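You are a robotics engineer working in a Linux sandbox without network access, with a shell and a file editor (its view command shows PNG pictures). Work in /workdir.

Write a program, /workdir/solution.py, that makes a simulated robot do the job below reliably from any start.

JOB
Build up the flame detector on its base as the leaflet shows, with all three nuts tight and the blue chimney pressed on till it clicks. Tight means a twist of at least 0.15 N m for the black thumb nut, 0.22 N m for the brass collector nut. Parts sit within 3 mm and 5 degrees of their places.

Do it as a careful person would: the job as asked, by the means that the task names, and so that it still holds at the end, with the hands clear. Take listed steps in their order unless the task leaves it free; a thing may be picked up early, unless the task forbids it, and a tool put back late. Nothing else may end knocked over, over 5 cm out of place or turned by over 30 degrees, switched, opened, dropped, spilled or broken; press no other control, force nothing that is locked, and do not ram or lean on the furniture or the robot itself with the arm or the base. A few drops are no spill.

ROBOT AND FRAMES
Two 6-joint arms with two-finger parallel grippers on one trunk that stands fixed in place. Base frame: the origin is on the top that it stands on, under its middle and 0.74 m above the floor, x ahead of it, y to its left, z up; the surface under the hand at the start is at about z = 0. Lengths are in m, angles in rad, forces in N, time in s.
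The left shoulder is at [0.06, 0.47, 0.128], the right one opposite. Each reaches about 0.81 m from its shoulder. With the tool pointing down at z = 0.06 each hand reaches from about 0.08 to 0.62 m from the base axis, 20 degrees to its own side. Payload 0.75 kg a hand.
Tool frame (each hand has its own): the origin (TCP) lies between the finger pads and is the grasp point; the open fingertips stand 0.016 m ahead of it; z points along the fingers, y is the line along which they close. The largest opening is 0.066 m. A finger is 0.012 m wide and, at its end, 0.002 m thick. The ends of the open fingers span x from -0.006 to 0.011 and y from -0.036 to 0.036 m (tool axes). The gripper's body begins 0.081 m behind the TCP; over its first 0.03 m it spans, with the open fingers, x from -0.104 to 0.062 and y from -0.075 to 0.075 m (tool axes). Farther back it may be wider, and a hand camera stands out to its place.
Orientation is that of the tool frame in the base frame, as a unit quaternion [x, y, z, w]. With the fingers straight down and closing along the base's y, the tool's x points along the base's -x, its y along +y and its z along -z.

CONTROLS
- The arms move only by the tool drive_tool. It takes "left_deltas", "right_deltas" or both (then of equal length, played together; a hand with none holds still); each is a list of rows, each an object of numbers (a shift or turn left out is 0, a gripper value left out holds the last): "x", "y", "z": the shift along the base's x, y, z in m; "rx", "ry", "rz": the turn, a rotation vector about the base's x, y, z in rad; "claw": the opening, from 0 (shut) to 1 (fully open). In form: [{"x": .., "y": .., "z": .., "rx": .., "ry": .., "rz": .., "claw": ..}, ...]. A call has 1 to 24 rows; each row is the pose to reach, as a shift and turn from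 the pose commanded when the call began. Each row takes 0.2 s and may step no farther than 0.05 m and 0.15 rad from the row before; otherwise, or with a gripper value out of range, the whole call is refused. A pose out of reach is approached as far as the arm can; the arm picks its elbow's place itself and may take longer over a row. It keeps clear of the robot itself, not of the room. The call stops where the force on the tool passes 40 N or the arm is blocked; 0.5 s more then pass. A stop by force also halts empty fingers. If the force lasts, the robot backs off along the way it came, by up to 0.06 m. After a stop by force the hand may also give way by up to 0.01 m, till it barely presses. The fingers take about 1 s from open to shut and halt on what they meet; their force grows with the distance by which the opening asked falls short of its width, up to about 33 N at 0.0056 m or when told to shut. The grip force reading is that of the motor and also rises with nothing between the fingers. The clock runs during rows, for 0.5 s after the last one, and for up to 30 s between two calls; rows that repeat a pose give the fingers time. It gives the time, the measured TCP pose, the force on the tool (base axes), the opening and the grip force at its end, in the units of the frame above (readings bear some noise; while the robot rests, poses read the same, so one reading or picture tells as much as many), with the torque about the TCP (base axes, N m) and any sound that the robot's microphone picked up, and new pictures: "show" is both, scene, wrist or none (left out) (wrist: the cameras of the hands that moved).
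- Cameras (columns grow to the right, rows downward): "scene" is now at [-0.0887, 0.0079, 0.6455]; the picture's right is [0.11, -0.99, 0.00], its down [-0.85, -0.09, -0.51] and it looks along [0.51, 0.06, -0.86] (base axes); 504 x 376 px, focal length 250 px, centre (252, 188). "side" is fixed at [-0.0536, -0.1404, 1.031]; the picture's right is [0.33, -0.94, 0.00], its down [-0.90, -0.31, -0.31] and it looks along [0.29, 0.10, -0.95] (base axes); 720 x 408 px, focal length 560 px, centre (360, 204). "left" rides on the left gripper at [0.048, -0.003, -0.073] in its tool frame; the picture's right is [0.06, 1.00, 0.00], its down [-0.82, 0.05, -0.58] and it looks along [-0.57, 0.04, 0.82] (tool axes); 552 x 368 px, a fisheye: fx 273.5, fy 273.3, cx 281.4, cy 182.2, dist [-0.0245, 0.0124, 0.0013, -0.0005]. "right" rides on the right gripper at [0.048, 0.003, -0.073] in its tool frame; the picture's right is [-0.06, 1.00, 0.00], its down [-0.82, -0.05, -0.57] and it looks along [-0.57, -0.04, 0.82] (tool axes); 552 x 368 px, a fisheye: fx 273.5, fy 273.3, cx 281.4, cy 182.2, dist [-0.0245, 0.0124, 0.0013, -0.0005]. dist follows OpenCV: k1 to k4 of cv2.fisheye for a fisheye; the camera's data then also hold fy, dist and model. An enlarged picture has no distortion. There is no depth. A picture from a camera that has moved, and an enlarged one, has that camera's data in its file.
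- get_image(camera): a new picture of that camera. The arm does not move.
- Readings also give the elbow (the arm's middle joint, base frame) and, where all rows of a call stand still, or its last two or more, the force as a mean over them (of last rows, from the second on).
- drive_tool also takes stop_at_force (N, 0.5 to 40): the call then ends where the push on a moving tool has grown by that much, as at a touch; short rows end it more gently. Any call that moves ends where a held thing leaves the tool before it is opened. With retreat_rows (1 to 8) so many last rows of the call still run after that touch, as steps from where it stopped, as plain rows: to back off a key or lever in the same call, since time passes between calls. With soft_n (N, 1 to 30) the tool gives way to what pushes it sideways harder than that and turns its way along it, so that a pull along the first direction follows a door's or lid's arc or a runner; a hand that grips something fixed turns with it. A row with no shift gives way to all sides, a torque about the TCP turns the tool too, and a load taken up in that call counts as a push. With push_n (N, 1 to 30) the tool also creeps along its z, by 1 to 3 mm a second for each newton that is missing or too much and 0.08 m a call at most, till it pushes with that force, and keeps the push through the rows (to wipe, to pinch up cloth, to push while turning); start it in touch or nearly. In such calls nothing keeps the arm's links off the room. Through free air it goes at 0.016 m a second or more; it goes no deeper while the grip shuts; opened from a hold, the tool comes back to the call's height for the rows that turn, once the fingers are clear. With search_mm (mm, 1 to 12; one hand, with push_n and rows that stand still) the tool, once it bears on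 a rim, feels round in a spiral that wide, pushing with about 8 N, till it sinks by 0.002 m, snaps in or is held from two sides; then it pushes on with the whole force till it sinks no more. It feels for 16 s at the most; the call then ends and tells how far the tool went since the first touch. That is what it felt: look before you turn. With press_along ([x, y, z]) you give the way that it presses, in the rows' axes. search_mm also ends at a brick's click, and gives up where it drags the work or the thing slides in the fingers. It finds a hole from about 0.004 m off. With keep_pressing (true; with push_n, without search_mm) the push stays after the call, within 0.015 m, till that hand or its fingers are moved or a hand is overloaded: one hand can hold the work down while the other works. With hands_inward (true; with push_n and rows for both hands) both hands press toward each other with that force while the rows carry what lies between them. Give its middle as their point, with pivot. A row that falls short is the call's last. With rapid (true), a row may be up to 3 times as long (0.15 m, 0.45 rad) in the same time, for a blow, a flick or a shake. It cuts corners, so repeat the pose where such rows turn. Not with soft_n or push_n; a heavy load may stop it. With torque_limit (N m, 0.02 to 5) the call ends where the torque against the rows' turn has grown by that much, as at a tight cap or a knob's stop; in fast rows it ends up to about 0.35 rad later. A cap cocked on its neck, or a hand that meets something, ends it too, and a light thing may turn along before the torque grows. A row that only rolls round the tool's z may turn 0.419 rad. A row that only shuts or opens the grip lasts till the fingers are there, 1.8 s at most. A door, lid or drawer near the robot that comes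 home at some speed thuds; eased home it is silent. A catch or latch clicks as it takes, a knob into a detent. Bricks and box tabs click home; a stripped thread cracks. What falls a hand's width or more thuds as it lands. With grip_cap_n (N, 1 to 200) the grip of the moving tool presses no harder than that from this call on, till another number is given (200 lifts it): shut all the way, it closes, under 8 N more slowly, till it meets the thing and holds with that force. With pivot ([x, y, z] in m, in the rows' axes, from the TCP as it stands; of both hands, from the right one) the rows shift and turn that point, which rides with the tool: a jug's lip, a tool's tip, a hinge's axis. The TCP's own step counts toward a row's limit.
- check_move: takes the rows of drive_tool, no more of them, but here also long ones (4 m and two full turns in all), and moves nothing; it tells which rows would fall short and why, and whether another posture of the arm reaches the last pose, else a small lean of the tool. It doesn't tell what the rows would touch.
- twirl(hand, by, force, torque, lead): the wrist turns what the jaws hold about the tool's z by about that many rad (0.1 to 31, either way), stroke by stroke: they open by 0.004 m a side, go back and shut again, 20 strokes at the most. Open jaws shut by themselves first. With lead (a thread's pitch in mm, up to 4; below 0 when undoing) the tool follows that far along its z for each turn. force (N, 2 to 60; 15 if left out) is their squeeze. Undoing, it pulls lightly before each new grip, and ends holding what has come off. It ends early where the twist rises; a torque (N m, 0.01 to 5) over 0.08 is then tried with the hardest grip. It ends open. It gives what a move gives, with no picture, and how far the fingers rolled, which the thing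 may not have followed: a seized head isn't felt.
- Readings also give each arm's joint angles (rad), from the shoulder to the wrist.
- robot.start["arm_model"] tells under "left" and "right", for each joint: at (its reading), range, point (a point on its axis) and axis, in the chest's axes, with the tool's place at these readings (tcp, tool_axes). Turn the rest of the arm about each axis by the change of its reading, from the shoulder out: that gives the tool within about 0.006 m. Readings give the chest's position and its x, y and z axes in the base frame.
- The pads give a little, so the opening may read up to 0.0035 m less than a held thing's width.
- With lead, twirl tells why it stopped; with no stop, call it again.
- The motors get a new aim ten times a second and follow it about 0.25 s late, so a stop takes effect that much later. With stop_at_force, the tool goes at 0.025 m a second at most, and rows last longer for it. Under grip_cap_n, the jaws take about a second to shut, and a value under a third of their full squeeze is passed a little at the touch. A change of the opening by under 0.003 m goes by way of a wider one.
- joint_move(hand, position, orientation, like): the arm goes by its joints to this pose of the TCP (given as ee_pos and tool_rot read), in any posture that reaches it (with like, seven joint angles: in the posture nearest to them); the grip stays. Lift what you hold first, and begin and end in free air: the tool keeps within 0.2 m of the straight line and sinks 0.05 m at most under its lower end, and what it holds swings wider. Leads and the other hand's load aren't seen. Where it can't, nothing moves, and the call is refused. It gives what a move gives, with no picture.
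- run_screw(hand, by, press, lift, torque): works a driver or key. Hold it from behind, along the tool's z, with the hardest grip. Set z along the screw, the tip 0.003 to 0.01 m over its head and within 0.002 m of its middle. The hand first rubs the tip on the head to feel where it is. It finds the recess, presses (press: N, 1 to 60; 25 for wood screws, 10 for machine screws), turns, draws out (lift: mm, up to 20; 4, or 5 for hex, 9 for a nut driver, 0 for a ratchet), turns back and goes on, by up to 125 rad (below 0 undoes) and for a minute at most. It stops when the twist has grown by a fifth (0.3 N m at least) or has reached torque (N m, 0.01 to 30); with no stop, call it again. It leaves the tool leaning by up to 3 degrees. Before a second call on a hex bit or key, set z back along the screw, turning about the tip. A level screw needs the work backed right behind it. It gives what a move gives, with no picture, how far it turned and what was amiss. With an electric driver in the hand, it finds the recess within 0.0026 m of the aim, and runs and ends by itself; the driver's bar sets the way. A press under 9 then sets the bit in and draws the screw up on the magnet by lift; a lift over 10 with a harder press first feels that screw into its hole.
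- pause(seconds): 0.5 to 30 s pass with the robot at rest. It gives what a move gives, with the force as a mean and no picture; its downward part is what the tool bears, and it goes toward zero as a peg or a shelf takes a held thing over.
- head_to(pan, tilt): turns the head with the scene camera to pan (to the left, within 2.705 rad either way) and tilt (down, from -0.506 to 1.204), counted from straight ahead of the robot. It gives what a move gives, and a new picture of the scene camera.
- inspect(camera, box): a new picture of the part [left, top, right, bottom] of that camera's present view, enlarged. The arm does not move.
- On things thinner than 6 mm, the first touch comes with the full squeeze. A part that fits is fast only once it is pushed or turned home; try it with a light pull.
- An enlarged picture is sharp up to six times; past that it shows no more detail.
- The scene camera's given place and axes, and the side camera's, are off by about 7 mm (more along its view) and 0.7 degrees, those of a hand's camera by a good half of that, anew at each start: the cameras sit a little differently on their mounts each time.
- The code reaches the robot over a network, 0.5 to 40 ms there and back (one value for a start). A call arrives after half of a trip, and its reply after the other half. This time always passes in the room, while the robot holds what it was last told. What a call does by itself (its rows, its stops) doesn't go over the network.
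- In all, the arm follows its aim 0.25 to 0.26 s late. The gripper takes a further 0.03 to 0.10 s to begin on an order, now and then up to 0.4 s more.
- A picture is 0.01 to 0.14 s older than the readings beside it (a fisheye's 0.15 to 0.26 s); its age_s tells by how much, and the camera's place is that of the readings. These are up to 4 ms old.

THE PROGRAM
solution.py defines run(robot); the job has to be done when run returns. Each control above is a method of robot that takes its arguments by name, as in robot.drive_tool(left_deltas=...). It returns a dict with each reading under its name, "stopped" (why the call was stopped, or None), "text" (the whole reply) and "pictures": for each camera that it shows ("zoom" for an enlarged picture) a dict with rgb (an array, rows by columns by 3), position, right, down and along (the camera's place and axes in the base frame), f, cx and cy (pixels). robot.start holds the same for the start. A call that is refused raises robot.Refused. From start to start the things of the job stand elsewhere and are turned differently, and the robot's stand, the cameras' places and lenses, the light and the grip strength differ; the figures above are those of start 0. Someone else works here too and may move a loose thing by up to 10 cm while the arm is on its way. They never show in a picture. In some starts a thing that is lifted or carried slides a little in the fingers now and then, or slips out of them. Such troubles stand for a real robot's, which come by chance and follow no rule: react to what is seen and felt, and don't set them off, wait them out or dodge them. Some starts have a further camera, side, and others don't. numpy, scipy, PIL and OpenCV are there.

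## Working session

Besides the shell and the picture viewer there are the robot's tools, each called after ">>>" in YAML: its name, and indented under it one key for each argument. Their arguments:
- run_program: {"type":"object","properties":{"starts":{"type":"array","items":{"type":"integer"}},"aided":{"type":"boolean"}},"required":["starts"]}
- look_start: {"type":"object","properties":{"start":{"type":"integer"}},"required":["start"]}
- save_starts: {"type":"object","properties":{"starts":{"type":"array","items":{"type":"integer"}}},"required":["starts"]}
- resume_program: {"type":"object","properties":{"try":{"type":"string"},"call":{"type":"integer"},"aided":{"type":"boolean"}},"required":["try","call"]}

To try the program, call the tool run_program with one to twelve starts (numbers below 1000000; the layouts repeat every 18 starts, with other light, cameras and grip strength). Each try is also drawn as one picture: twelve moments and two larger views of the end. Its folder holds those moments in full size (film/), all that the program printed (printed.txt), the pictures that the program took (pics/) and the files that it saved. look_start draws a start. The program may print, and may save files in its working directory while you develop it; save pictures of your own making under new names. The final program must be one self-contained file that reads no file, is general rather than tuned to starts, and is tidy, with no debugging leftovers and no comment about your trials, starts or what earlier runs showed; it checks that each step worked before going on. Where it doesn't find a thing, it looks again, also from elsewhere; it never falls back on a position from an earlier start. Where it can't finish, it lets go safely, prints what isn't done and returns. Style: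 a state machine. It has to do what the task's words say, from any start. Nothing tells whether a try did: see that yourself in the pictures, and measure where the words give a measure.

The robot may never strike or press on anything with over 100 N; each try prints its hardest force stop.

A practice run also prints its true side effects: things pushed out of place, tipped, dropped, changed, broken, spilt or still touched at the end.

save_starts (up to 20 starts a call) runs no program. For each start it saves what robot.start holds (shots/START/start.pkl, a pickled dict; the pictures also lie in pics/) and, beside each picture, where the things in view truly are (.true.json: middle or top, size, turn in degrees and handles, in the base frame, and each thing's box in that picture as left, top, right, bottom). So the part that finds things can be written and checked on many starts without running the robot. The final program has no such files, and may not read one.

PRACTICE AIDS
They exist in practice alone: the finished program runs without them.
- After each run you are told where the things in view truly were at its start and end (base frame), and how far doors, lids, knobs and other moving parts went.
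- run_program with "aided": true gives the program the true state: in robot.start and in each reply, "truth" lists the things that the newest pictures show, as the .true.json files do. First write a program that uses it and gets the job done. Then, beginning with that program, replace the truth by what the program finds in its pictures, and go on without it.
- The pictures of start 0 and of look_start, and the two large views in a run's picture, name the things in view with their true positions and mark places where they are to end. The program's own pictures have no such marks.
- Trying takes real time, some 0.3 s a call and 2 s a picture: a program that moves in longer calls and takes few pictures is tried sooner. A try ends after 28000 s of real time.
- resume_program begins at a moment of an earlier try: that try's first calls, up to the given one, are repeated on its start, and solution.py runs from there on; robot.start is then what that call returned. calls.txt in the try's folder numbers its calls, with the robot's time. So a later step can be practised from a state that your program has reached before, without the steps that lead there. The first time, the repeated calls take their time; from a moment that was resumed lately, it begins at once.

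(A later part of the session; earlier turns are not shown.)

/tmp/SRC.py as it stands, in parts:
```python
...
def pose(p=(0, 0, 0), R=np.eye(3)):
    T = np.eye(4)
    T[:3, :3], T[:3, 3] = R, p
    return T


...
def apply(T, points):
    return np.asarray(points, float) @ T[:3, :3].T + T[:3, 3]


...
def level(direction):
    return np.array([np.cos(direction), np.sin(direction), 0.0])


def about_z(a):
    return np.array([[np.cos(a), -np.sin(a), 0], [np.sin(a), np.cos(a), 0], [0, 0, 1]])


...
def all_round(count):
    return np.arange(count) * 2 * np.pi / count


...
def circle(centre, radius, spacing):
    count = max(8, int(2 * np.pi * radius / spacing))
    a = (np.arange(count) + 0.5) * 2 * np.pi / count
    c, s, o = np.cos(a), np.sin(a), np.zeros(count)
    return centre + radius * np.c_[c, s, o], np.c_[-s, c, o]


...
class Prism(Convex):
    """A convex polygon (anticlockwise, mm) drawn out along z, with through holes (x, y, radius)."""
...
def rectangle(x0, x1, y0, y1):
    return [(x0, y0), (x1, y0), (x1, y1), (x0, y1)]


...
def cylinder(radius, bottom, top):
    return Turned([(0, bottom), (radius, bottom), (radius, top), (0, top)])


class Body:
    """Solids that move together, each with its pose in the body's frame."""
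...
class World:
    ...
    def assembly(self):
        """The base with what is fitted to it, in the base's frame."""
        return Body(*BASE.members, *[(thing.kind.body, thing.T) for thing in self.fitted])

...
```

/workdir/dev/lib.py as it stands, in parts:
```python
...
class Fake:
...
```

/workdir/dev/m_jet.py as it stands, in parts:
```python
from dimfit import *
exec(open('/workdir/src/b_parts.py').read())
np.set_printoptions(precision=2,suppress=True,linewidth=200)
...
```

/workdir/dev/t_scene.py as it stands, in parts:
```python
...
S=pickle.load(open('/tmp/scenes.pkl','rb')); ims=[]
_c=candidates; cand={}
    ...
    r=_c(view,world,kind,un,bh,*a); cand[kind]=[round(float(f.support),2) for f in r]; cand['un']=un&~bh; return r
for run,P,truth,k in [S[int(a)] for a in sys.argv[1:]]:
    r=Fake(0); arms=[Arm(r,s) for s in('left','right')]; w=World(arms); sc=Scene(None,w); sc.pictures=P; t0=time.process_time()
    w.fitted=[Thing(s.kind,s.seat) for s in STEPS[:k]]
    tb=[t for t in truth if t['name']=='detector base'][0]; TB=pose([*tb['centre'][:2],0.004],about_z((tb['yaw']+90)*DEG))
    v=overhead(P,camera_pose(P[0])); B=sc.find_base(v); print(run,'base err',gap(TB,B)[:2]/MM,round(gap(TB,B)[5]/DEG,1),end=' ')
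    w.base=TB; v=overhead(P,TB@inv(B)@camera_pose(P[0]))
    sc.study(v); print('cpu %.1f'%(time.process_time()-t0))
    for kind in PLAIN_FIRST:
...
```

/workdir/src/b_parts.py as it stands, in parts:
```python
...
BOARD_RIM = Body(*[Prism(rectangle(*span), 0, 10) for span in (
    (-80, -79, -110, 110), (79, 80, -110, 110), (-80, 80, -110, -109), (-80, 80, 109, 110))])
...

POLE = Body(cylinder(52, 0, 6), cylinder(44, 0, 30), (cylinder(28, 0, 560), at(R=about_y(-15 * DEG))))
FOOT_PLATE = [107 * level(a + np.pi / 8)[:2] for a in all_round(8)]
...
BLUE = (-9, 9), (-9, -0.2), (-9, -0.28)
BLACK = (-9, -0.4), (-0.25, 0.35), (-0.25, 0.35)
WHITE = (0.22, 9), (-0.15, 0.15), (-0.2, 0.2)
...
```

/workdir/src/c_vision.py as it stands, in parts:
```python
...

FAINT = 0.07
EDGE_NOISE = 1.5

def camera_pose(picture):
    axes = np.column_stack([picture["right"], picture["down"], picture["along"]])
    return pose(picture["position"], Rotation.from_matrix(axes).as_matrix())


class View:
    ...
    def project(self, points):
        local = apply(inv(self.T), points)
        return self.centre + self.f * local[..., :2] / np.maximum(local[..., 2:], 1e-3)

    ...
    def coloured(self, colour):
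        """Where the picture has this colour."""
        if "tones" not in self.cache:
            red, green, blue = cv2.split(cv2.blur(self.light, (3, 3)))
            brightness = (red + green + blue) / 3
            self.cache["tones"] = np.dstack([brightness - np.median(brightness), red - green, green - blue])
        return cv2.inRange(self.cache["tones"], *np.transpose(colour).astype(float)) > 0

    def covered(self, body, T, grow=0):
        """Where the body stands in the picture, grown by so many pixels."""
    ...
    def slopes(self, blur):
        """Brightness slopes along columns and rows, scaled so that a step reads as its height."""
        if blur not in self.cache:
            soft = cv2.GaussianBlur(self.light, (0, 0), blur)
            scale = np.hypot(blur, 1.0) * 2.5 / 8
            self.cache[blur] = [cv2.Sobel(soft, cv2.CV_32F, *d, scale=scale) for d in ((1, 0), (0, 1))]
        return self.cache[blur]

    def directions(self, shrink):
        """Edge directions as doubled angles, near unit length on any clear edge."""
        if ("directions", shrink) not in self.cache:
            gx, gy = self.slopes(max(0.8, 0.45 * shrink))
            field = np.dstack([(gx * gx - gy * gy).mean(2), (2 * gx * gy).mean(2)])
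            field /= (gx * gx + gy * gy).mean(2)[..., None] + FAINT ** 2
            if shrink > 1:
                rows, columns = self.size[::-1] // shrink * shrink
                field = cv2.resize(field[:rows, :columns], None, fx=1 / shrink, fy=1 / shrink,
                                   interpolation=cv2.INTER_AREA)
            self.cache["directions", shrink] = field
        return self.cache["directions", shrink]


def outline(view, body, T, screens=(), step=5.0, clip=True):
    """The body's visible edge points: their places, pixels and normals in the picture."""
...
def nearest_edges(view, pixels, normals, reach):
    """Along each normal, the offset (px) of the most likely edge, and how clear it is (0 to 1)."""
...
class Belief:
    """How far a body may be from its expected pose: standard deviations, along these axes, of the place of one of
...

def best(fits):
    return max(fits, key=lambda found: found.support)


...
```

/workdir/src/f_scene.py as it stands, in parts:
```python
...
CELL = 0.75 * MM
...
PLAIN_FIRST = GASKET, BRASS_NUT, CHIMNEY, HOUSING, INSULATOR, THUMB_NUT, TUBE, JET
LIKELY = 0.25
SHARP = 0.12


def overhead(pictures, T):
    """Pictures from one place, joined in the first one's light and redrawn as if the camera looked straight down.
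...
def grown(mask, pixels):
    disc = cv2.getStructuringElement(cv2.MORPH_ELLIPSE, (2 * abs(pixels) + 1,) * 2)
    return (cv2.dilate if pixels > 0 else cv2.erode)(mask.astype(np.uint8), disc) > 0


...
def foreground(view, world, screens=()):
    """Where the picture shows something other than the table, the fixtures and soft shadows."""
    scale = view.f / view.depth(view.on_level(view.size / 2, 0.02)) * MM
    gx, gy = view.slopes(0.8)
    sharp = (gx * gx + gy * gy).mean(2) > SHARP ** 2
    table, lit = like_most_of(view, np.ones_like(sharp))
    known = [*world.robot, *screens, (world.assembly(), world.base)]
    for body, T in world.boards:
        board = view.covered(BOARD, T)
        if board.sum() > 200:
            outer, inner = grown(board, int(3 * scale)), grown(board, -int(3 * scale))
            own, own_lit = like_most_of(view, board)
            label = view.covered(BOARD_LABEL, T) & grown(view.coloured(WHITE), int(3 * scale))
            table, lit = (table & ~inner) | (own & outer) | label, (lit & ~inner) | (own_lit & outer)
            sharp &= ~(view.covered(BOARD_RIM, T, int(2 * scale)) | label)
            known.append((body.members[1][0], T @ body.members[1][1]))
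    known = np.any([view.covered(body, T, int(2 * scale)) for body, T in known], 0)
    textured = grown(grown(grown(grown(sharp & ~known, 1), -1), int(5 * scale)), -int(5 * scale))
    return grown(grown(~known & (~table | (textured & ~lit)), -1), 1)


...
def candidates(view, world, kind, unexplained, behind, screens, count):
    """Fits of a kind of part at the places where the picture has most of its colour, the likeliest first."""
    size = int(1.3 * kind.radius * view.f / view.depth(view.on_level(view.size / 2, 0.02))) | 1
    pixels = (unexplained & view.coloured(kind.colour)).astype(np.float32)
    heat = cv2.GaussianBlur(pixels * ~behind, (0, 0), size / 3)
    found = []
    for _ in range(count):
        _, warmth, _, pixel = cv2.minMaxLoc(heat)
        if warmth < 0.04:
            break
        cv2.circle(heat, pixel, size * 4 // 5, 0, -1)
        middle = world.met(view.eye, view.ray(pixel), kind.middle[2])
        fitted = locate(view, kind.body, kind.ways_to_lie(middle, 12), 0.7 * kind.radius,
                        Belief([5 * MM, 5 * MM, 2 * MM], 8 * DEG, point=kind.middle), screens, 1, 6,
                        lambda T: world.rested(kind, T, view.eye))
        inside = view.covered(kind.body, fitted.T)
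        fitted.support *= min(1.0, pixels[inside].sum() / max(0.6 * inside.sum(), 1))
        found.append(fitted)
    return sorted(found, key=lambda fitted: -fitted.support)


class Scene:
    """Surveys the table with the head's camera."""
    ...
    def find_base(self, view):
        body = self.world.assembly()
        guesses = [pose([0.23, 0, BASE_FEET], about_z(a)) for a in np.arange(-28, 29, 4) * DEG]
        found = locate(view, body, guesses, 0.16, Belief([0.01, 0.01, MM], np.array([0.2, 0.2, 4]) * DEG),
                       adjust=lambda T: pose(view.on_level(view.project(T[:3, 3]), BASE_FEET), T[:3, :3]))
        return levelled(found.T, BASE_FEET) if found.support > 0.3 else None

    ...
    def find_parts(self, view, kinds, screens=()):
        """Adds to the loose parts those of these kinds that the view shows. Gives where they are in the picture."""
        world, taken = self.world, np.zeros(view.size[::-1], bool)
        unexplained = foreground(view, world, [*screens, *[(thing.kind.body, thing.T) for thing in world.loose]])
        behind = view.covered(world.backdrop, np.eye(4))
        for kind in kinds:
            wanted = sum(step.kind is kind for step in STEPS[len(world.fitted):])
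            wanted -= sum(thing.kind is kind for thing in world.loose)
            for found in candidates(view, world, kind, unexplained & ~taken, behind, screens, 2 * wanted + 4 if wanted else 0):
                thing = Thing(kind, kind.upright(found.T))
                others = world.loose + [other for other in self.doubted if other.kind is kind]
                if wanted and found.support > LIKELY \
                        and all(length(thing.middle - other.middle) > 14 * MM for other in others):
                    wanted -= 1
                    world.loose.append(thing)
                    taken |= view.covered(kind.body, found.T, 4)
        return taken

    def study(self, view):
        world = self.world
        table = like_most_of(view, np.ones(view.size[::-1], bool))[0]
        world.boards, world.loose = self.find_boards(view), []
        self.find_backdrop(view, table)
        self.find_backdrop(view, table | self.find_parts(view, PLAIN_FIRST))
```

View /tmp/m1.png

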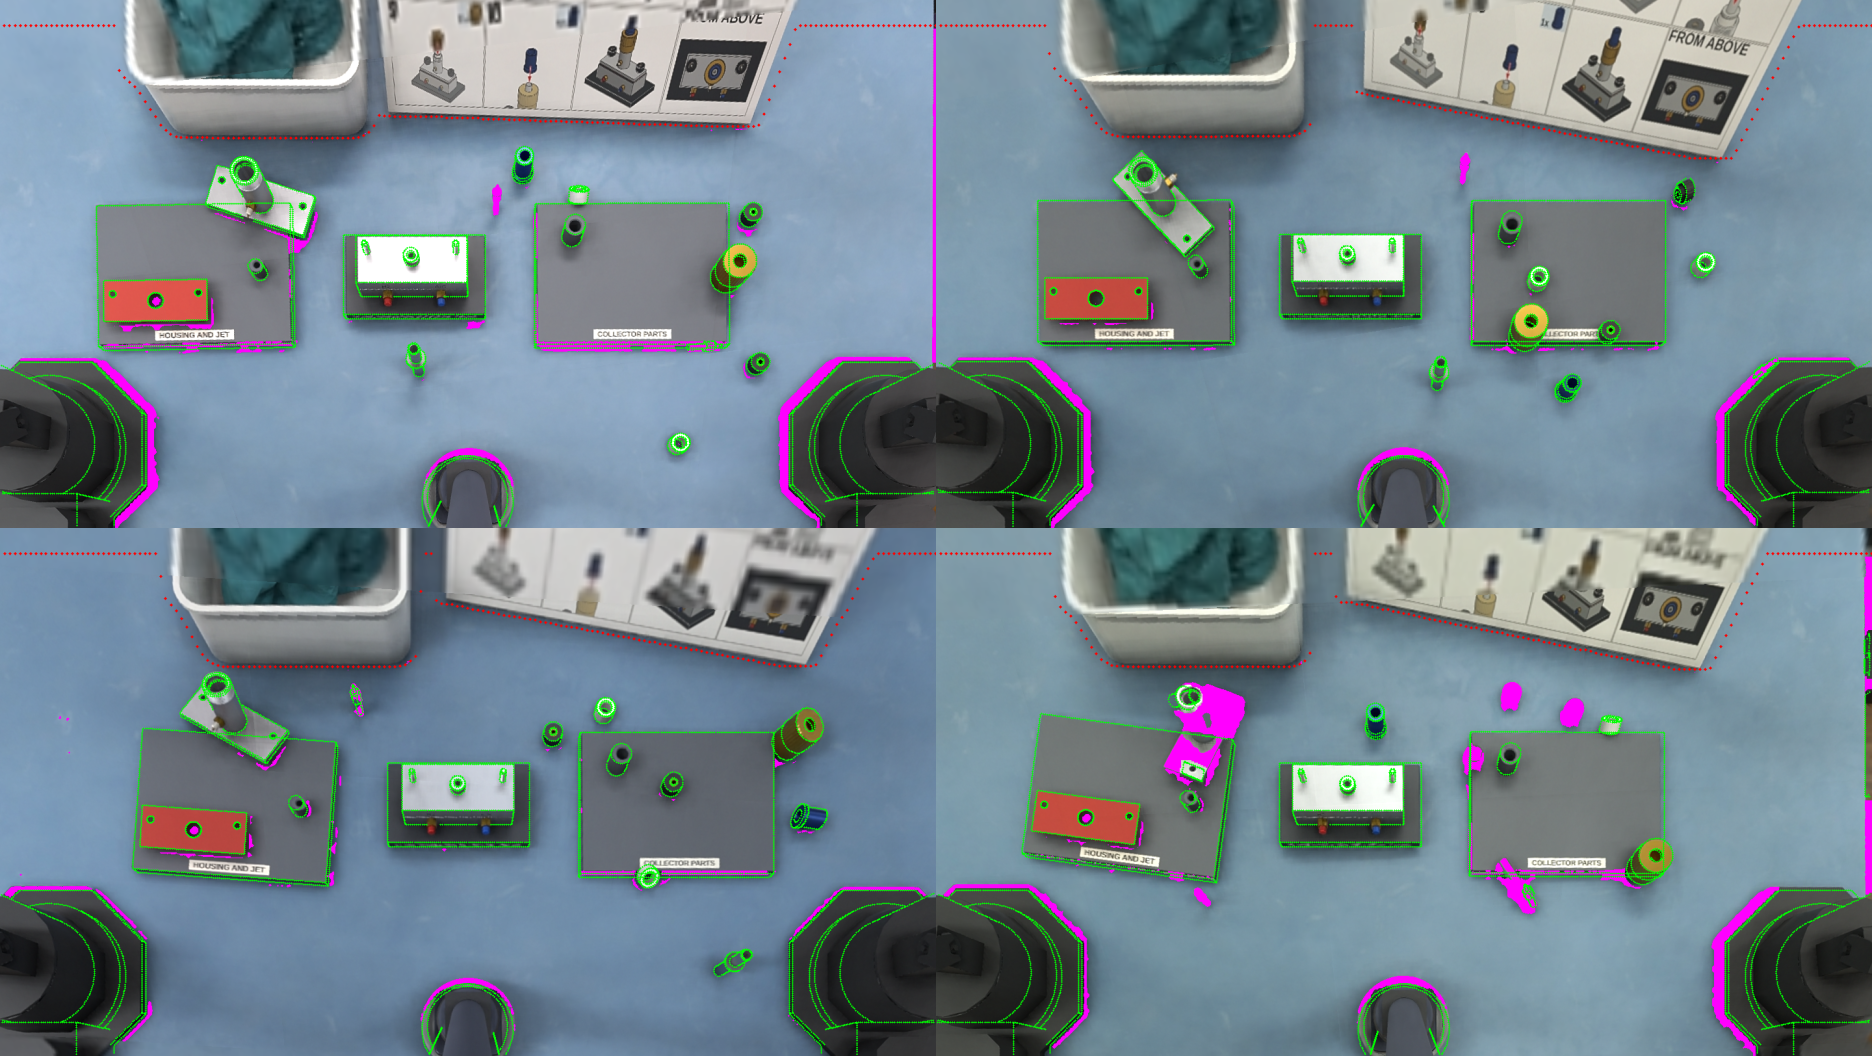

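View /tmp/m2.png

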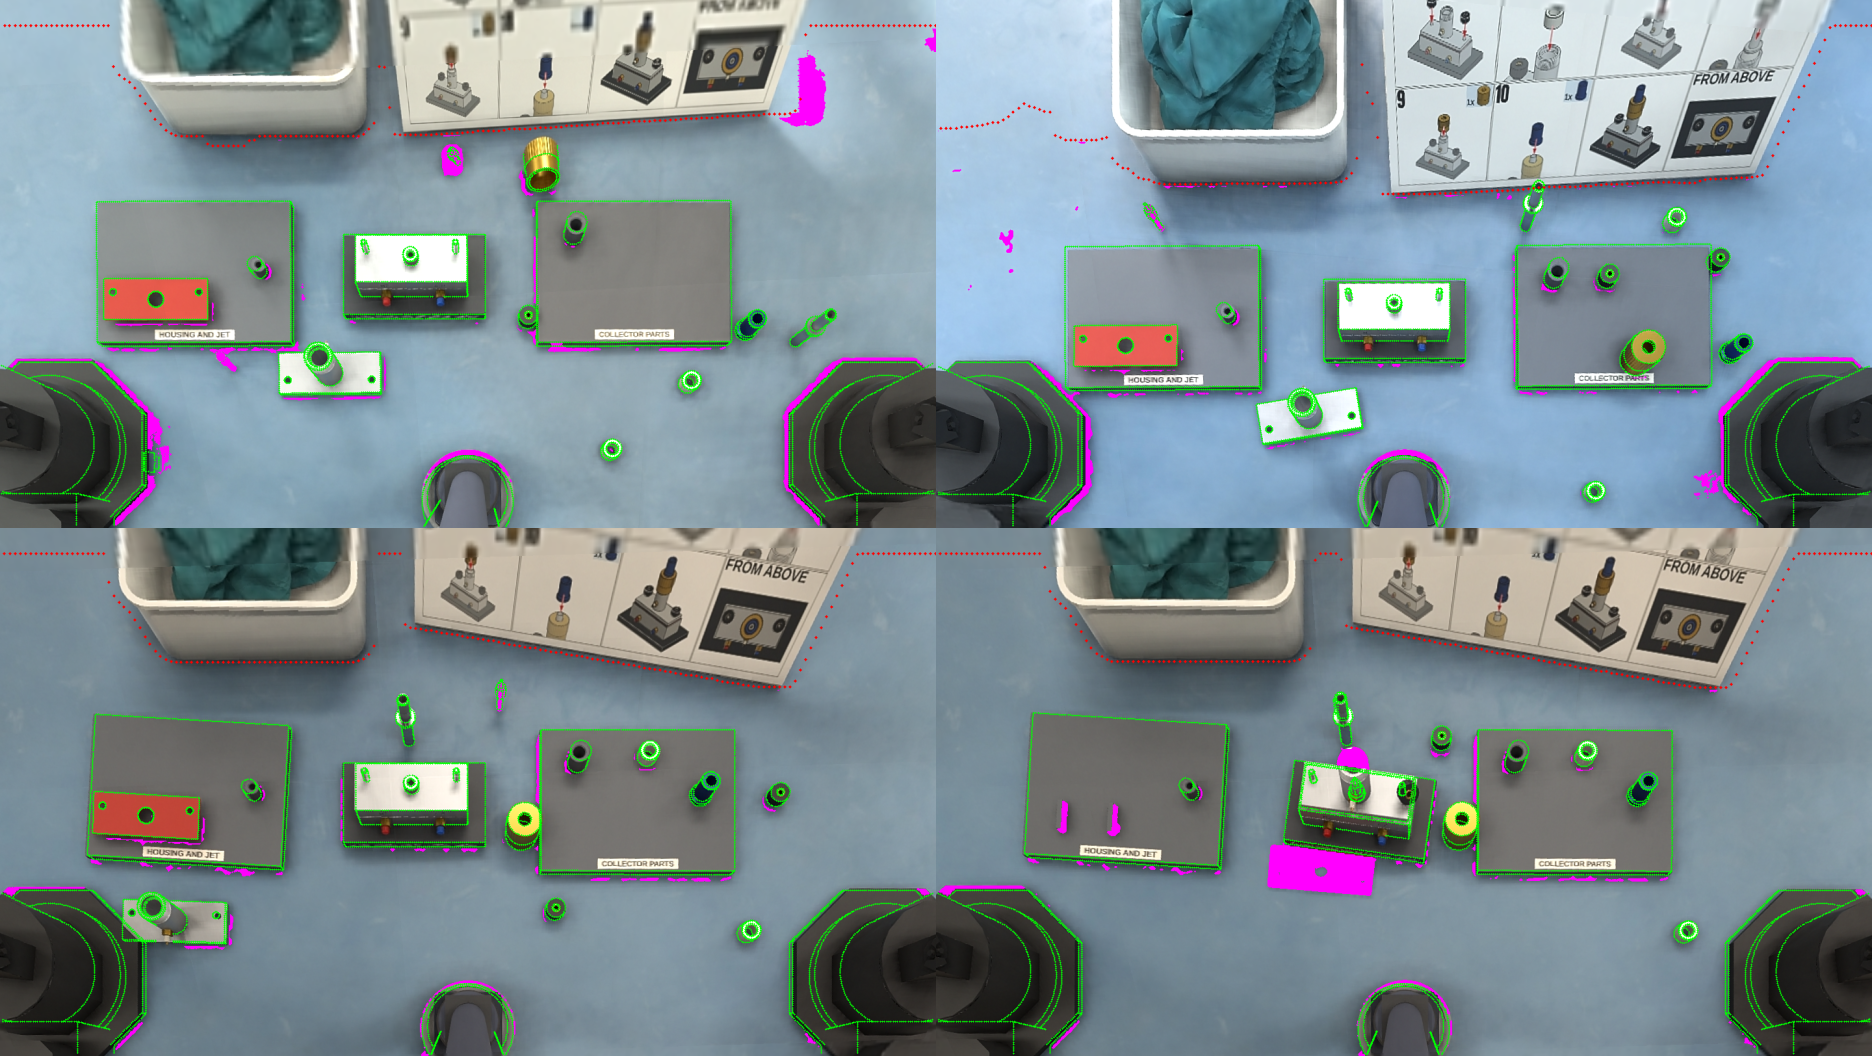

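```bash
cd /workdir && python3 - <<'E'
p='src/f_scene.py'; s=open(p).read()
s=s.replace('''    known = [*world.robot, *screens, (world.assembly(), world.base)]
''','''    known, rims = [*world.robot, *screens, (world.assembly(), world.base)], np.zeros_like(sharp)
''')
s=s.replace('''            sharp &= ~(view.covered(BOARD_RIM, T, int(2 * scale)) | label)
            known.append((body.members[1][0], T @ body.members[1][1]))
''','''            rims |= view.covered(BOARD_RIM, T, int(2 * scale)) | label
            known.append((Body(*body.members[1:]), T))
''')
s=s.replace('''    textured = grown(grown(grown(grown(sharp & ~known, 1), -1), int(5 * scale)), -int(5 * scale))
    return grown(grown(~known & (~table | (textured & ~lit)), -1), 1)
''','''    textured = grown(grown(sharp & ~known & ~rims, int(5 * scale)), -int(5 * scale))
    other = ~known & (~table | (textured & ~lit))
    thick = grown(grown(other, -int(3 * scale)), int(7 * scale))
    return grown(grown(other & (thick | ~grown(known, int(5 * scale)) & ~grown(rims, int(2 * scale))), -1), 1)
''')
s=s.replace('''        fitted.support *= min(1.0, pixels[inside].sum() / max(0.6 * inside.sum(), 1))
''','''        around = grown(inside, 5) & ~grown(inside, 2)
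        fitted.support *= min(1.0, pixels[inside].sum() / max(0.6 * inside.sum(), 1))
        fitted.support *= 1 - pixels[around].sum() / max(around.sum(), 1)
''')
s=s.replace("behind = view.covered(world.backdrop, np.eye(4))","behind = view.covered(world.backdrop, np.eye(4)) | ~view.covered(WITHIN_REACH, np.eye(4))")
s=s.replace("CELL = ","WITHIN_REACH = Prism(rectangle(-20, 550, -490, 490), -1, 0)\nCELL = ")
s=s.replace("2 * wanted + 4 if wanted","2 * wanted + 5 if wanted")
s=s.replace('''    def study(self, view):
        world = self.world
''','''    def aligned_view(self):
        """The overhead view, with the camera's pose corrected by the base and the robot's own feet."""
        world, T = self.world, camera_pose(self.pictures[0])
        T = world.base @ inv(self.base) @ T
        view = overhead(self.pictures, T)
        landmarks = Body((world.assembly(), world.base), *[(Body(body.members[0]), U) for body, U in world.robot[1:]])
        belief = Belief(np.array([3, 3, 7]) * MM, 0.6 * DEG, point=world.base[:3, 3])
        found = fit([view], landmarks, np.eye(4), belief, world.robot[1:], (16, 12, 8, 6, 4, 3))
        return overhead(self.pictures, inv(found.T) @ T)

    def study(self):
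        world, view = self.world, self.aligned_view()
''')
s=s.replace("self.find_parts(view, PLAIN_FIRST))\n","self.find_parts(view, PLAIN_FIRST))\n        return view\n")
open(p,'w').write(s)
p='dev/t_scene.py'; s=open(p).read()
s=s.replace("w.base=TB; v=overhead(P,TB@inv(B)@camera_pose(P[0]))\n    sc.study(v)","w.base=TB; sc.base=B\n    v=sc.study()")
open(p,'w').write(s)
p='src/b_parts.py'; s=open(p).read()
s=s.replace("POLE = Body(cylinder(52, 0, 6)","POLE = Body(cylinder(55, 0, 6)")
open(p,'w').write(s)
E
python3 dev/t_scene.py 0 1 2 3 4 5 6 7 | cut -c1-150; python3 -c "
import cv2; m=cv2.imread('/tmp/m.png'); h=m.shape[0]//2; cv2.imwrite('/tmp/m1.png',m[:h]); cv2.imwrite('/tmp/m2.png',m[h:])"
```

```text
005_start0 base err [ 8.  13.2] -0.2 cpu 13.3
   gasket    [0.21, 0.17]
   nut       [ 2 -5 -4] 2/0 [0.62, 0.6, 0.6, 0.27, 0.21, 0.2, 0.2]
   chimney   [ 4 -1  0] 0/0 [0.77, 0.77, 0.76, 0.75, 0.38, 0.36, 0.27]
   housing   [3 2 3] 2/0 [0.42, 0.15, 0.1, 0.08, 0.05, 0.03, 0.02]
   insulato  [ 3 -2  0] 37/40 [-3 -2  0] 1/0 [0.73, 0.73, 0.71, 0.71, 0.71, 0.71, 0.15, 0.08, 0.01]
   nut       [-2 -3  0] 3/0 [ 2 -5  0] 3/0 [0.73, 0.64, 0.64, 0.38, 0.37, 0.31, 0.3, 0.27, 0.2]
   tube      [-2  1 -1] 1/0 [0.61, 0.01, 0.0, 0.0, 0.0, 0.0, 0.0]
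   jet       [ 3 -1  0] 1/0 [0.66, 0.24, 0.23, 0.22, 0.17, 0.0, 0.0]
005_start4 base err [13.6  7.5] -0.5 cpu 12.3
   gasket    [-1  3  0] 2/0 [0.28, 0.28]
   nut       [-4  0  5] 2/0 [0.65, 0.64, 0.61, 0.6, 0.37, 0.37, 0.0]
   chimney   [-2 -1  0] 1/0 [0.73, 0.73, 0.72, 0.41, 0.41, 0.36, 0.25]
   housing   [0 5 1] 2/0 [0.56, 0.43, 0.16, 0.11, 0.03, 0.02, 0.02]
   insulato  [ 0 -2  0] 3/0 [ 0 -3  0] 3/0 [0.61, 0.61, 0.6, 0.6, 0.53, 0.53, 0.53, 0.53, 0.11]
   nut       [-2 -2  0] 2/0 [ 2 -4  0] 85/90 [0.68, 0.55, 0.54, 0.36, 0.36, 0.3, 0.23, 0.22, 0.0]
   tube      [-2  0 -1] 2/0 [0.57, 0.21, 0.18, 0.1, 0.02, 0.02, 0.0]
   jet       [ 3 -1  0] 1/0 [0.7, 0.33, 0.24, 0.24, 0.22, 0.13, 0.1]
005_start6 base err [-7.  10.5] 1.0 cpu 12.2
   gasket    [0.06, 0.04]
   nut       [ 2 -5 -6] 15/18 [0.58, 0.57, 0.38, 0.3, 0.3, 0.27, 0.0]
   chimney   [-3 -1  1] 95/95 [0.52, 0.52, 0.29, 0.23, 0.23, 0.21, 0.2]
   housing   [14  7 -9] 10/10 [0.38, 0.37, 0.26, 0.12, 0.05, 0.03, 0.0]
   insulato  [ 0 -1  0] 3/0 [-2 -1 -1] 40/44 [0.57, 0.57, 0.57, 0.57, 0.54, 0.53, 0.53, 0.37, 0.36]
   nut       [ 1 -1  0] 5/0 [-1 -2  0] 4/0 [0.67, 0.55, 0.55, 0.55, 0.38, 0.34, 0.28, 0.27, 0.0]
   tube      [-3 -3 -1] 1/0 [0.55, 0.15, 0.01, 0.01, 0.01, 0.0, 0.0]
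   jet       [3 1 0] 1/0 [0.45, 0.44, 0.31, 0.25, 0.19, 0.18, 0.1]
005_start7 base err [-0.7 -1.6] -0.3 cpu 12.4
   gasket    [0.21]
   nut       [-2 -2  0] 1/0 [0.7, 0.7, 0.68, 0.3, 0.25, 0.24, 0.0]
   chimney   [2 0 0] 1/0 [0.73, 0.73, 0.41, 0.39, 0.34, 0.31, 0.3]
   housing   [  8   3 -10] 6/9 [0.32, 0.2, 0.05, 0.05, 0.02, 0.01, 0.01]
   insulato  [ 1 -3  0] 37/39 [ 2 -2  0] 2/0 [0.72, 0.68, 0.68, 0.53, 0.53, 0.14, 0.14, 0.12, 0.07]
   nut       [-165  -58   -6] 67/0 [ 1 -3  0] 3/0 [0.53, 0.53, 0.36, 0.35, 0.29, 0.26, 0.25, 0.19, 0.12]
   tube      [128  53  30] 31/101 [0.34, 0.14, 0.05, 0.05, 0.0, 0.0, 0.0]
   jet       [0 2 0] 1/0 [0.59, 0.19, 0.18, 0.18, 0.18, 0.18, 0.13]
005_start8 base err [-2.3 15.4] 0.2 cpu 12.3
   gasket    [0 3 0] 1/0 [0.32, 0.32]
   nut       [ 0 -1  1] 89/90 [0.6, 0.27, 0.27, 0.26, 0.23, 0.0, 0.0]
   chimney   [-1 -2  0] 1/0 [0.77, 0.77, 0.77, 0.77, 0.33, 0.32]
   housing   [-3  1  1] 1/0 [0.37, 0.13, 0.13, 0.11, 0.1, 0.01, 0.0]
   insulato  [-2 -1  0] 1/0 [-2 -2  0] 3/0 [0.72, 0.64, 0.08, 0.06, 0.01, 0.01, 0.0, 0.0, 0.0]
   nut       [ 0 -1  0] 4/0 [-220  234    4] 64/0 [0.59, 0.59, 0.49, 0.41, 0.29, 0.28, 0.27, 0.27, 0.14]
   tube      [-2 -3 -1] 1/0 [0.61, 0.22, 0.09, 0.05, 0.04, 0.02, 0.01]
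   jet       [0.07, 0.07, 0.03, 0.02, 0.01, 0.0, 0.0]
010_start3 base err [-5.6 -2.8] -0.0 cpu 12.1
   gasket    [0.07]
   nut       [ 1 -4  0] 0/0 [0.68, 0.68, 0.67, 0.32, 0.3, 0.25, 0.0]
   chimney   [ 1 -4  3] 1/0 [0.78, 0.78, 0.78, 0.78, 0.3, 0.3, 0.0]
   housing   [-4  0  2] 0/0 [0.57, 0.56, 0.11, 0.11, 0.05, 0.03, 0.0]
   insulato  [-1 -4  0] 1/0 [ 4 -3  0] 2/0 [0.68, 0.47, 0.47, 0.47, 0.36, 0.35, 0.11, 0.02, 0.02]
   nut       [ 4 -5  0] 2/0 [ 3 -3  0] 3/0 [0.64, 0.64, 0.54, 0.54, 0.43, 0.25, 0.16, 0.03, 0.02]
   tube      [ 4 -2 -1] 1/0 [0.47, 0.14, 0.04, 0.01, 0.0, 0.0, 0.0]
   jet       [-1  3  0] 0/0 [0.65, 0.22, 0.17, 0.17, 0.11, 0.05, 0.02]
010_start11 base err [4.9 2.2] -0.1 cpu 12.5
   gasket    [-1  4  0] 1/0 [0.31, 0.31]
   nut       [-3 -1  5] 2/0 [0.68, 0.68, 0.67, 0.64, 0.38, 0.13, 0.04]
   chimney   [ 0 -3  0] 2/0 [0.68, 0.67, 0.67, 0.65, 0.26, 0.25]
   housing   [1 4 1] 1/0 [0.43, 0.43, 0.09, 0.07, 0.07, 0.05, 0.0]
   insulato  [-1 -5  0] 1/0 [ 0 -2  0] 1/0 [0.64, 0.64, 0.64, 0.58, 0.58, 0.58, 0.11, 0.04, 0.04]
   nut       [-1 -1  0] 2/0 [ 0 -4  0] 2/0 [0.82, 0.72, 0.72, 0.47, 0.47, 0.46, 0.45, 0.41, 0.4]
   tube      [ 1  1 -1] 2/0 [0.74, 0.6, 0.26, 0.17, 0.03, 0.0, 0.0]
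   jet       [1 0 0] 1/0 [0.75, 0.34, 0.17, 0.09, 0.09, 0.08, 0.07]
010_start11 base err [4.3 3.7] 0.1 cpu 10.3
   gasket    []
   nut       [-2 -1  5] 2/0 [0.71, 0.7, 0.7, 0.67, 0.37, 0.35, 0.0]
   chimney   [ 0 -4  0] 1/0 [0.7, 0.7, 0.69, 0.69, 0.66, 0.27]
   housing   [0.12, 0.1, 0.03, 0.02, 0.02]
   insulato  [-1 -5  0] 1/0 [ 0 -3  0] 0/0 [0.64, 0.64, 0.63, 0.57, 0.12, 0.05, 0.05, 0.03, 0.03]
   nut       [ 34 110   5] 89/0 [ 1 -1  0] 3/0 [0.42, 0.38, 0.38, 0.31, 0.23, 0.23, 0.21, 0.19, 0.0]
   tube      [ 1  0 -1] 2/0 [0.36, 0.19, 0.18, 0.17, 0.02, 0.0, 0.0]
   jet       []
```

```bash
cd /workdir && sed -i 's/known.append((Body(\*body.members\[1:\]), T))/known.append((Body(body.members[1]), T))/' src/f_scene.py && cat > /tmp/t2.py <<'E'
import sys; sys.argv=['x']
exec(open('/workdir/dev/t_scene.py').read().split('for run,P,truth,k')[0])
allc={}
def candidates(view,world,kind,un,bh,*a):
    r=_c(view,world,kind,un,bh,*a); allc[kind]=r,un; return r
rows=[]
for idx,kind in ((3,THUMB_NUT),(4,THUMB_NUT),(3,TUBE),(4,JET),(2,JET),(3,HOUSING)):
    run,P,truth,k=S[idx]
    r=Fake(0); arms=[Arm(r,s) for s in('left','right')]; w=World(arms); sc=Scene(None,w); sc.pictures=P
    tb=[t for t in truth if t['name']=='detector base'][0]; TB=pose([*tb['centre'][:2],0.004],about_z((tb['yaw']+90)*DEG))
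    sc.base=sc.find_base(overhead(P,camera_pose(P[0]))); w.base=TB; v=sc.study(); row=[]
    fits,un=allc[kind]
    items=[(None,np.array(t['centre'])) for t in truth if t['name']==kind.name]+[(f,apply(f.T,kind.middle)) for f in fits]
    for f,m in items[:8]:
        im=v.rgb[:,:,::-1].copy()
        cs,_=cv2.findContours((un&v.coloured(kind.colour)).astype(np.uint8),cv2.RETR_LIST,cv2.CHAIN_APPROX_NONE)
        if f: cv2.drawContours(im,cs,-1,(255,0,255),1)
        R=int(kind.radius/CELL*1.2)+14; c=v.project(m); t=cv2.resize(cv2.getRectSubPix(im,(2*R,2*R),tuple(map(float,c))),(220,220),interpolation=cv2.INTER_CUBIC)
        if f:
            for p in outline(v,kind.body,f.T,step=2)[1]: q=(p-c)*110/R+110; cv2.circle(t,(int(q[0]),int(q[1])),1,(0,255,0),-1)
            cv2.putText(t,'%.2f'%f.support,(5,20),0,0.6,(0,255,255),2)
        row.append(t)
    rows.append(np.hstack(row+[row[0]*0]*(8-len(row))))
cv2.imwrite('/tmp/m.png',np.vstack(rows))
E
python3 /tmp/t2.py
```

```text
(no output)
```

View /tmp/m.png

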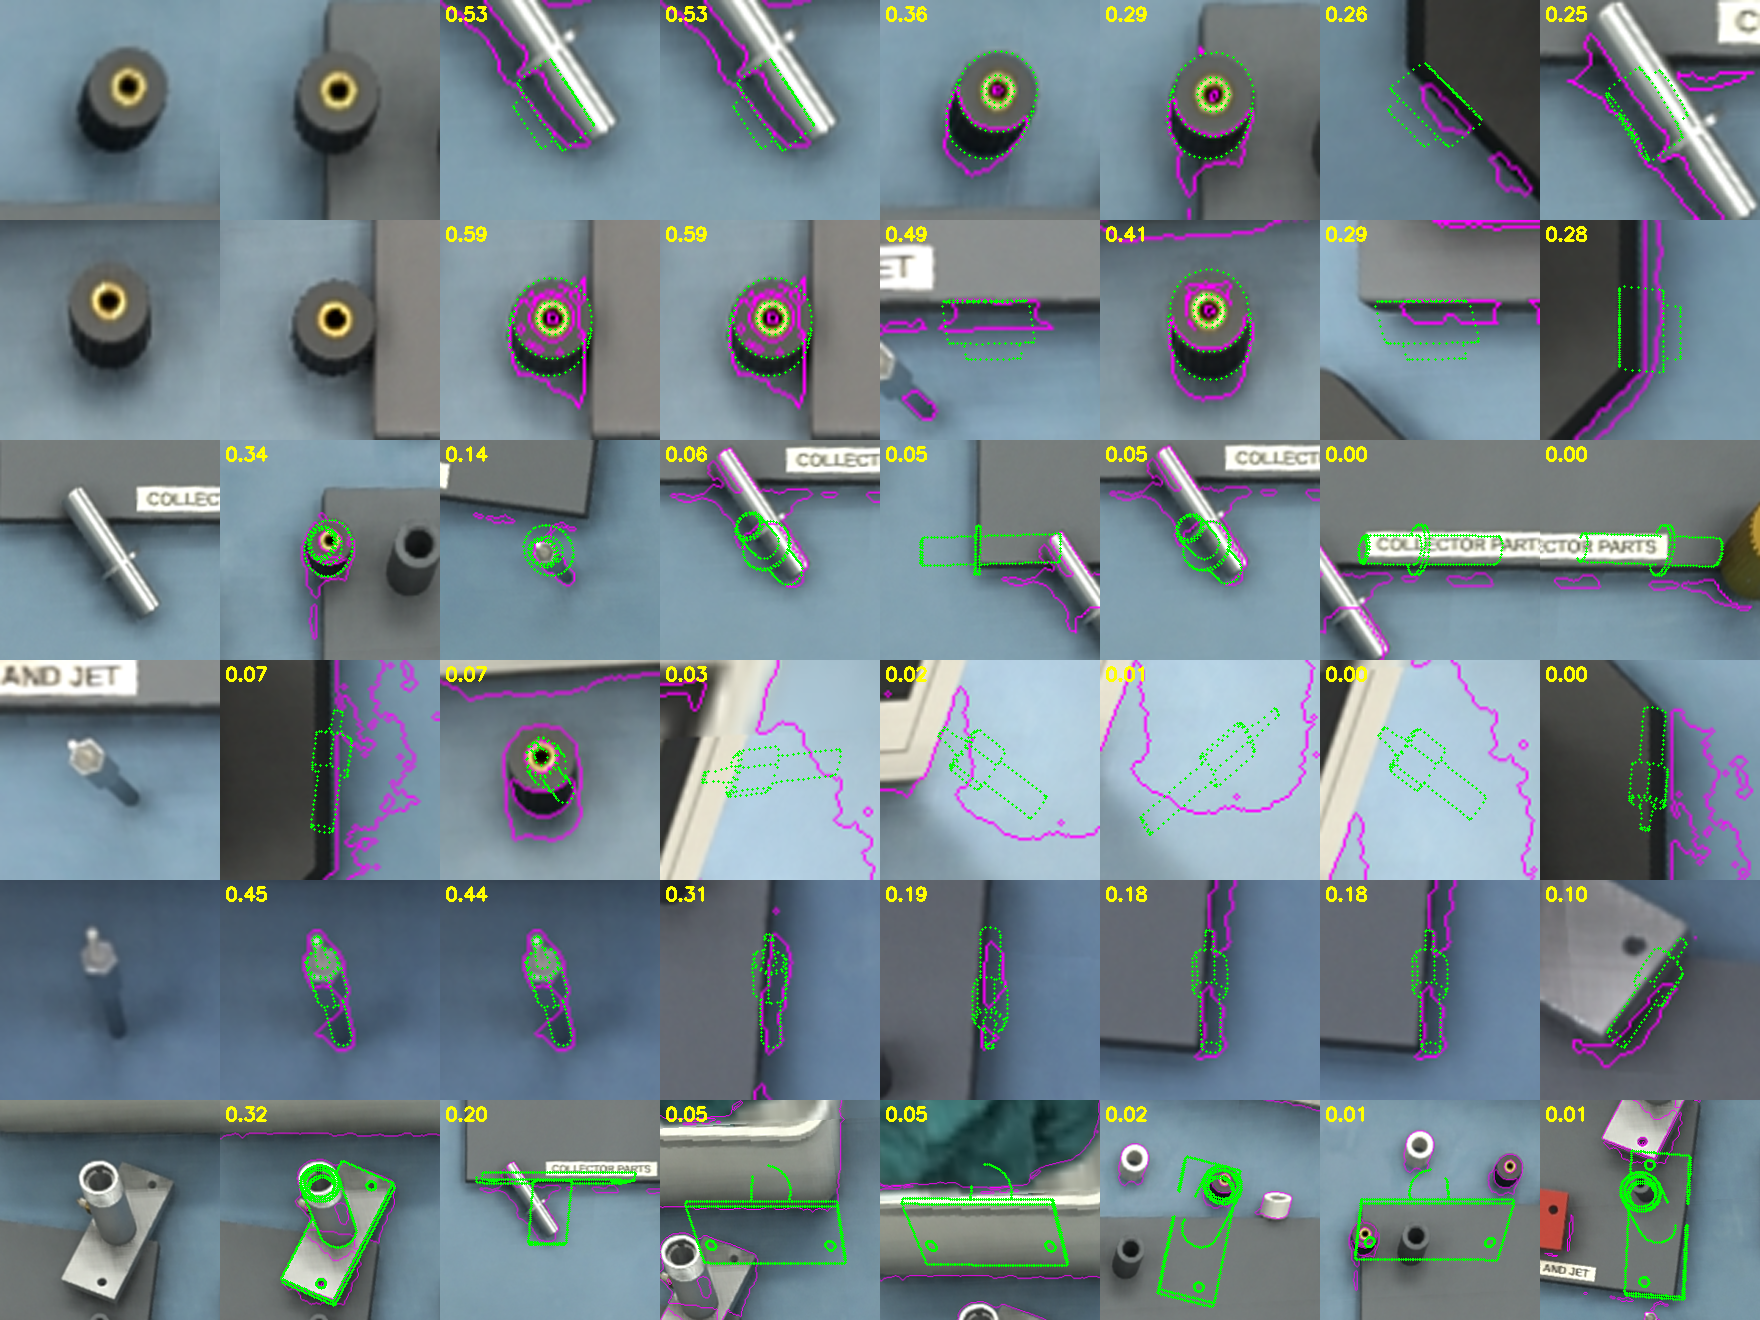

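```bash
cd /workdir && python3 - <<'E'
p='src/c_vision.py'; s=open(p).read()
s=s.replace('''def best(fits):''','''def firmness(view, body, T, screens=()):
    """The support that the body's outline has in its weakest direction: straight edges alone give little."""
    _, pixels, normals = outline(view, body, T, screens, 2.5)
    if len(pixels) < 12:
        return 0.0
    offset, clear = nearest_edges(view, pixels, normals, 2)
    facing = (normals @ np.array([level(a / 2)[:2] for a in all_round(8)]).T) ** 4
    return ((clear * np.exp(-0.5 * offset ** 2)) @ facing / (facing.sum(0) + 1)).min()


def best(fits):''')
s=s.replace('''    def directions(self, shrink):''','''    def sharp(self):
        gx, gy = self.slopes(0.8)
        return (gx * gx + gy * gy).mean(2) > SHARP ** 2

    def directions(self, shrink):''')
s=s.replace("FAINT = 0.07\n","FAINT, SHARP = 0.07, 0.12\n")
open(p,'w').write(s)
p='src/f_scene.py'; s=open(p).read()
s=s.replace("SHARP = 0.12\n","")
s=s.replace('''    gx, gy = view.slopes(0.8)
    sharp = (gx * gx + gy * gy).mean(2) > SHARP ** 2
''','''    sharp = view.sharp()
''')
s=s.replace("heat = cv2.GaussianBlur(pixels * ~behind, (0, 0), size / 3)","heat = cv2.GaussianBlur(pixels * (grown(view.sharp(), size // 8) & ~behind), (0, 0), size / 3)")
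s=s.replace('''        around = grown(inside, 5) & ~grown(inside, 2)
        fitted.support *= min(1.0, pixels[inside].sum() / max(0.6 * inside.sum(), 1))
        fitted.support *= 1 - pixels[around].sum() / max(around.sum(), 1)
''','''        fitted.support = (fitted.support + 2 * firmness(view, kind.body, fitted.T, screens)) / 3
        fitted.support *= min(1.0, pixels[inside].sum() / max(0.45 * inside.sum(), 1))
''')
open(p,'w').write(s)
p='src/b_parts.py'; s=open(p).read()
s=s.replace("BLACK = (-9, -0.4)","BLACK = (-9, -0.2)")
open(p,'w').write(s)
E
python3 dev/t_scene.py 0 1 2 3 4 5 6 7 | cut -c1-150; python3 /tmp/t2.py
```

```text
005_start0 base err [ 8.  13.2] -0.2 cpu 16.7
   gasket    [-1  4  0] 2/0 [0.9, 0.2, 0.19, 0.01, 0.01, 0.01, 0.01]
   nut       [ 2 -5 -4] 2/0 [0.53, 0.51, 0.51, 0.26, 0.23, 0.21, 0.21]
   chimney   [ 4 -1  0] 0/0 [0.74, 0.74, 0.71, 0.7, 0.4, 0.31, 0.27]
   housing   [3 2 2] 2/0 [0.63, 0.17, 0.08, 0.06, 0.05, 0.03, 0.03]
   insulato  [-3 -2  0] 1/0 [ 3 -2  0] 37/40 [0.77, 0.77, 0.77, 0.76, 0.66, 0.66, 0.66, 0.64, 0.06]
   nut       [-2 -3  0] 3/0 [ 2 -5  0] 3/0 [0.8, 0.78, 0.78, 0.31, 0.29, 0.22, 0.22, 0.22, 0.07]
   tube      [-2  1 -1] 1/0 [0.53, 0.02, 0.01, 0.01, 0.0, 0.0, 0.0]
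   jet       [ 3 -1  0] 1/0 [0.69, 0.15, 0.12, 0.11, 0.09, 0.0, 0.0]
005_start4 base err [13.6  7.5] -0.5 cpu 14.7
   gasket    [-1  3  0] 2/0 [0.82, 0.19, 0.18, 0.17, 0.01, 0.01, 0.0]
   nut       [-4  0  5] 2/0 [0.6, 0.6, 0.6, 0.58, 0.42, 0.39, 0.0]
   chimney   [-2 -1  0] 1/0 [0.7, 0.7, 0.7, 0.4, 0.4, 0.39, 0.34]
   housing   [0 5 1] 2/0 [0.59, 0.53, 0.21, 0.19, 0.03, 0.01, 0.0]
   insulato  [-1 -1  0] 3/0 [ 0 -3  0] 3/0 [0.66, 0.66, 0.66, 0.66, 0.64, 0.64, 0.64, 0.64, 0.07]
   nut       [-2 -2  0] 2/0 [ 2 -4  0] 85/90 [0.64, 0.58, 0.58, 0.31, 0.27, 0.24, 0.23, 0.2, 0.18]
   tube      [-2  0 -1] 2/0 [0.52, 0.28, 0.18, 0.05, 0.01, 0.01, 0.0]
   jet       [ 3 -1  0] 1/0 [0.63, 0.31, 0.11, 0.09, 0.09, 0.09, 0.06]
005_start6 base err [-7.  10.5] 1.0 cpu 18.7
   gasket    [1 4 0] 3/0 [0.8, 0.21, 0.2, 0.19, 0.12, 0.01, 0.01]
   nut       [ 2 -5 -6] 15/18 [0.53, 0.51, 0.49, 0.49, 0.17, 0.16]
   chimney   [-3 -1  1] 95/95 [0.5, 0.5, 0.23, 0.22, 0.21, 0.18, 0.18]
   housing   [ 14   7 -10] 10/10 [0.46, 0.41, 0.4, 0.06, 0.02, 0.02, 0.0]
   insulato  [ 0 -1  0] 3/0 [-2 -1 -1] 40/44 [0.64, 0.64, 0.64, 0.64, 0.62, 0.62, 0.61, 0.41, 0.39]
   nut       [-1 -2  0] 4/0 [ 1 -1  0] 5/0 [0.66, 0.66, 0.66, 0.5, 0.33, 0.26, 0.2, 0.14, 0.0]
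   tube      [-3 -3 -1] 1/0 [0.53, 0.31, 0.18, 0.01, 0.01, 0.0, 0.0]
   jet       [3 1 0] 1/0 [0.5, 0.5, 0.12, 0.12, 0.11, 0.09, 0.08]
005_start7 base err [-0.7 -1.6] -0.3 cpu 18.6
   gasket    [0 2 1] 2/0 [0.86, 0.86, 0.86, 0.17, 0.15, 0.01, 0.01]
   nut       [-2 -2  0] 1/0 [0.61, 0.61, 0.59, 0.32, 0.29, 0.24, 0.0]
   chimney   [2 0 0] 1/0 [0.68, 0.39, 0.36, 0.35, 0.33, 0.33, 0.32]
   housing   [ 10   4 -10] 8/9 [0.48, 0.15, 0.13, 0.02, 0.02, 0.01, 0.01]
   insulato  [ 1 -3  0] 37/39 [ 2 -2  0] 2/0 [0.66, 0.66, 0.65, 0.65, 0.65, 0.15, 0.14, 0.12, 0.07]
   nut       [ 1 -3  0] 3/0 [ 1 -1  0] 5/0 [0.72, 0.72, 0.68, 0.68, 0.29, 0.29, 0.23, 0.15, 0.13]
   tube      [-2 -1 -1] 99/101 [0.27, 0.26, 0.21, 0.17, 0.0, 0.0, 0.0]
   jet       [0 2 0] 1/0 [0.58, 0.1, 0.08, 0.07, 0.0, 0.0, 0.0]
005_start8 base err [-2.3 15.4] 0.2 cpu 18.3
   gasket    [0 3 0] 1/0 [0.89, 0.21, 0.2, 0.2, 0.17, 0.01, 0.01]
   nut       [ 0 -1  1] 89/90 [0.5, 0.28, 0.28, 0.27, 0.25, 0.0, 0.0]
   chimney   [-1 -2  0] 1/0 [0.75, 0.75, 0.74, 0.74, 0.38, 0.35]
   housing   [-3  1  1] 1/0 [0.69, 0.1, 0.09, 0.07, 0.05, 0.05, 0.0]
   insulato  [-2 -2  0] 3/0 [-2 -1  0] 1/0 [0.72, 0.72, 0.72, 0.68, 0.68, 0.57, 0.46, 0.34, 0.3]
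   nut       [3 0 0] 4/0 [ 0 -1  0] 4/0 [0.71, 0.71, 0.64, 0.64, 0.34, 0.34, 0.23, 0.22, 0.19]
   tube      [-2 -3 -1] 1/0 [0.59, 0.05, 0.04, 0.01, 0.0, 0.0, 0.0]
   jet       [0 3 0] 1/0 [0.52, 0.13, 0.11, 0.08, 0.06, 0.0, 0.0]
010_start3 base err [-5.6 -2.8] -0.0 cpu 21.0
   gasket    [-3  2  0] 0/0 [0.9, 0.2, 0.19, 0.15, 0.01, 0.01, 0.01]
   nut       [ 0 -2  5] 0/0 [0.61, 0.59, 0.59, 0.35, 0.33, 0.26, 0.0]
   chimney   [ 2 -6  0] 1/0 [0.76, 0.76, 0.76, 0.76, 0.37, 0.37, 0.0]
   housing   [-4  0  2] 0/0 [0.73, 0.73, 0.12, 0.04, 0.03, 0.0, 0.0]
   insulato  [-1 -4  0] 1/0 [ 4 -4  0] 2/0 [0.73, 0.58, 0.58, 0.58, 0.44, 0.4, 0.16, 0.03, 0.03]
   nut       [ 3 -3  0] 3/0 [ 4 -5  0] 2/0 [0.72, 0.72, 0.66, 0.2, 0.2, 0.17, 0.14, 0.02, 0.02]
   tube      [ 4 -2 -1] 1/0 [0.55, 0.23, 0.11, 0.02, 0.0, 0.0, 0.0]
   jet       [-1  3  0] 0/0 [0.55, 0.54, 0.11, 0.11, 0.06, 0.0, 0.0]
010_start11 base err [4.9 2.2] -0.1 cpu 20.8
   gasket    [-1  4  0] 1/0 [0.88, 0.17, 0.14, 0.01, 0.01, 0.01, 0.0]
   nut       [-3  0  5] 1/0 [0.65, 0.65, 0.65, 0.6, 0.31, 0.0, 0.0]
   chimney   [ 0 -3  0] 2/0 [0.75, 0.75, 0.41, 0.4, 0.4, 0.15]
   housing   [1 4 1] 1/0 [0.53, 0.13, 0.07, 0.06, 0.04, 0.03, 0.0]
   insulato  [ 0 -2  0] 1/0 [-1 -5  0] 1/0 [0.73, 0.73, 0.73, 0.72, 0.72, 0.72, 0.07, 0.06, 0.06]
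   nut       [ 0 -4  0] 2/0 [-1 -2  0] 2/0 [0.78, 0.78, 0.77, 0.77, 0.37, 0.32, 0.29, 0.21, 0.0]
   tube      [ 1  1 -1] 2/0 [0.64, 0.54, 0.32, 0.17, 0.01, 0.0, 0.0]
   jet       [1 0 0] 1/0 [0.69, 0.2, 0.09, 0.05, 0.04, 0.04, 0.04]
010_start11 base err [4.3 3.7] 0.1 cpu 11.5
   gasket    []
   nut       [-2 -1  5] 1/0 [0.67, 0.67, 0.66, 0.63, 0.44, 0.4, 0.31]
   chimney   [ 0 -4  0] 1/0 [0.76, 0.76, 0.76, 0.41, 0.41, 0.15]
   housing   [0.12, 0.08, 0.03, 0.01, 0.01, 0.0]
   insulato  [ 0 -3  0] 0/0 [-1 -5  0] 1/0 [0.73, 0.73, 0.73, 0.72, 0.08, 0.06, 0.06, 0.05, 0.05]
   nut       [ 1 -1  0] 3/0 [ 24 109   4] 89/0 [0.76, 0.76, 0.4, 0.4, 0.38, 0.35, 0.21, 0.21, 0.2]
   tube      [-56  -8  13] 27/0 [0.36, 0.33, 0.09, 0.02, 0.0, 0.0, 0.0]
   jet       []
```

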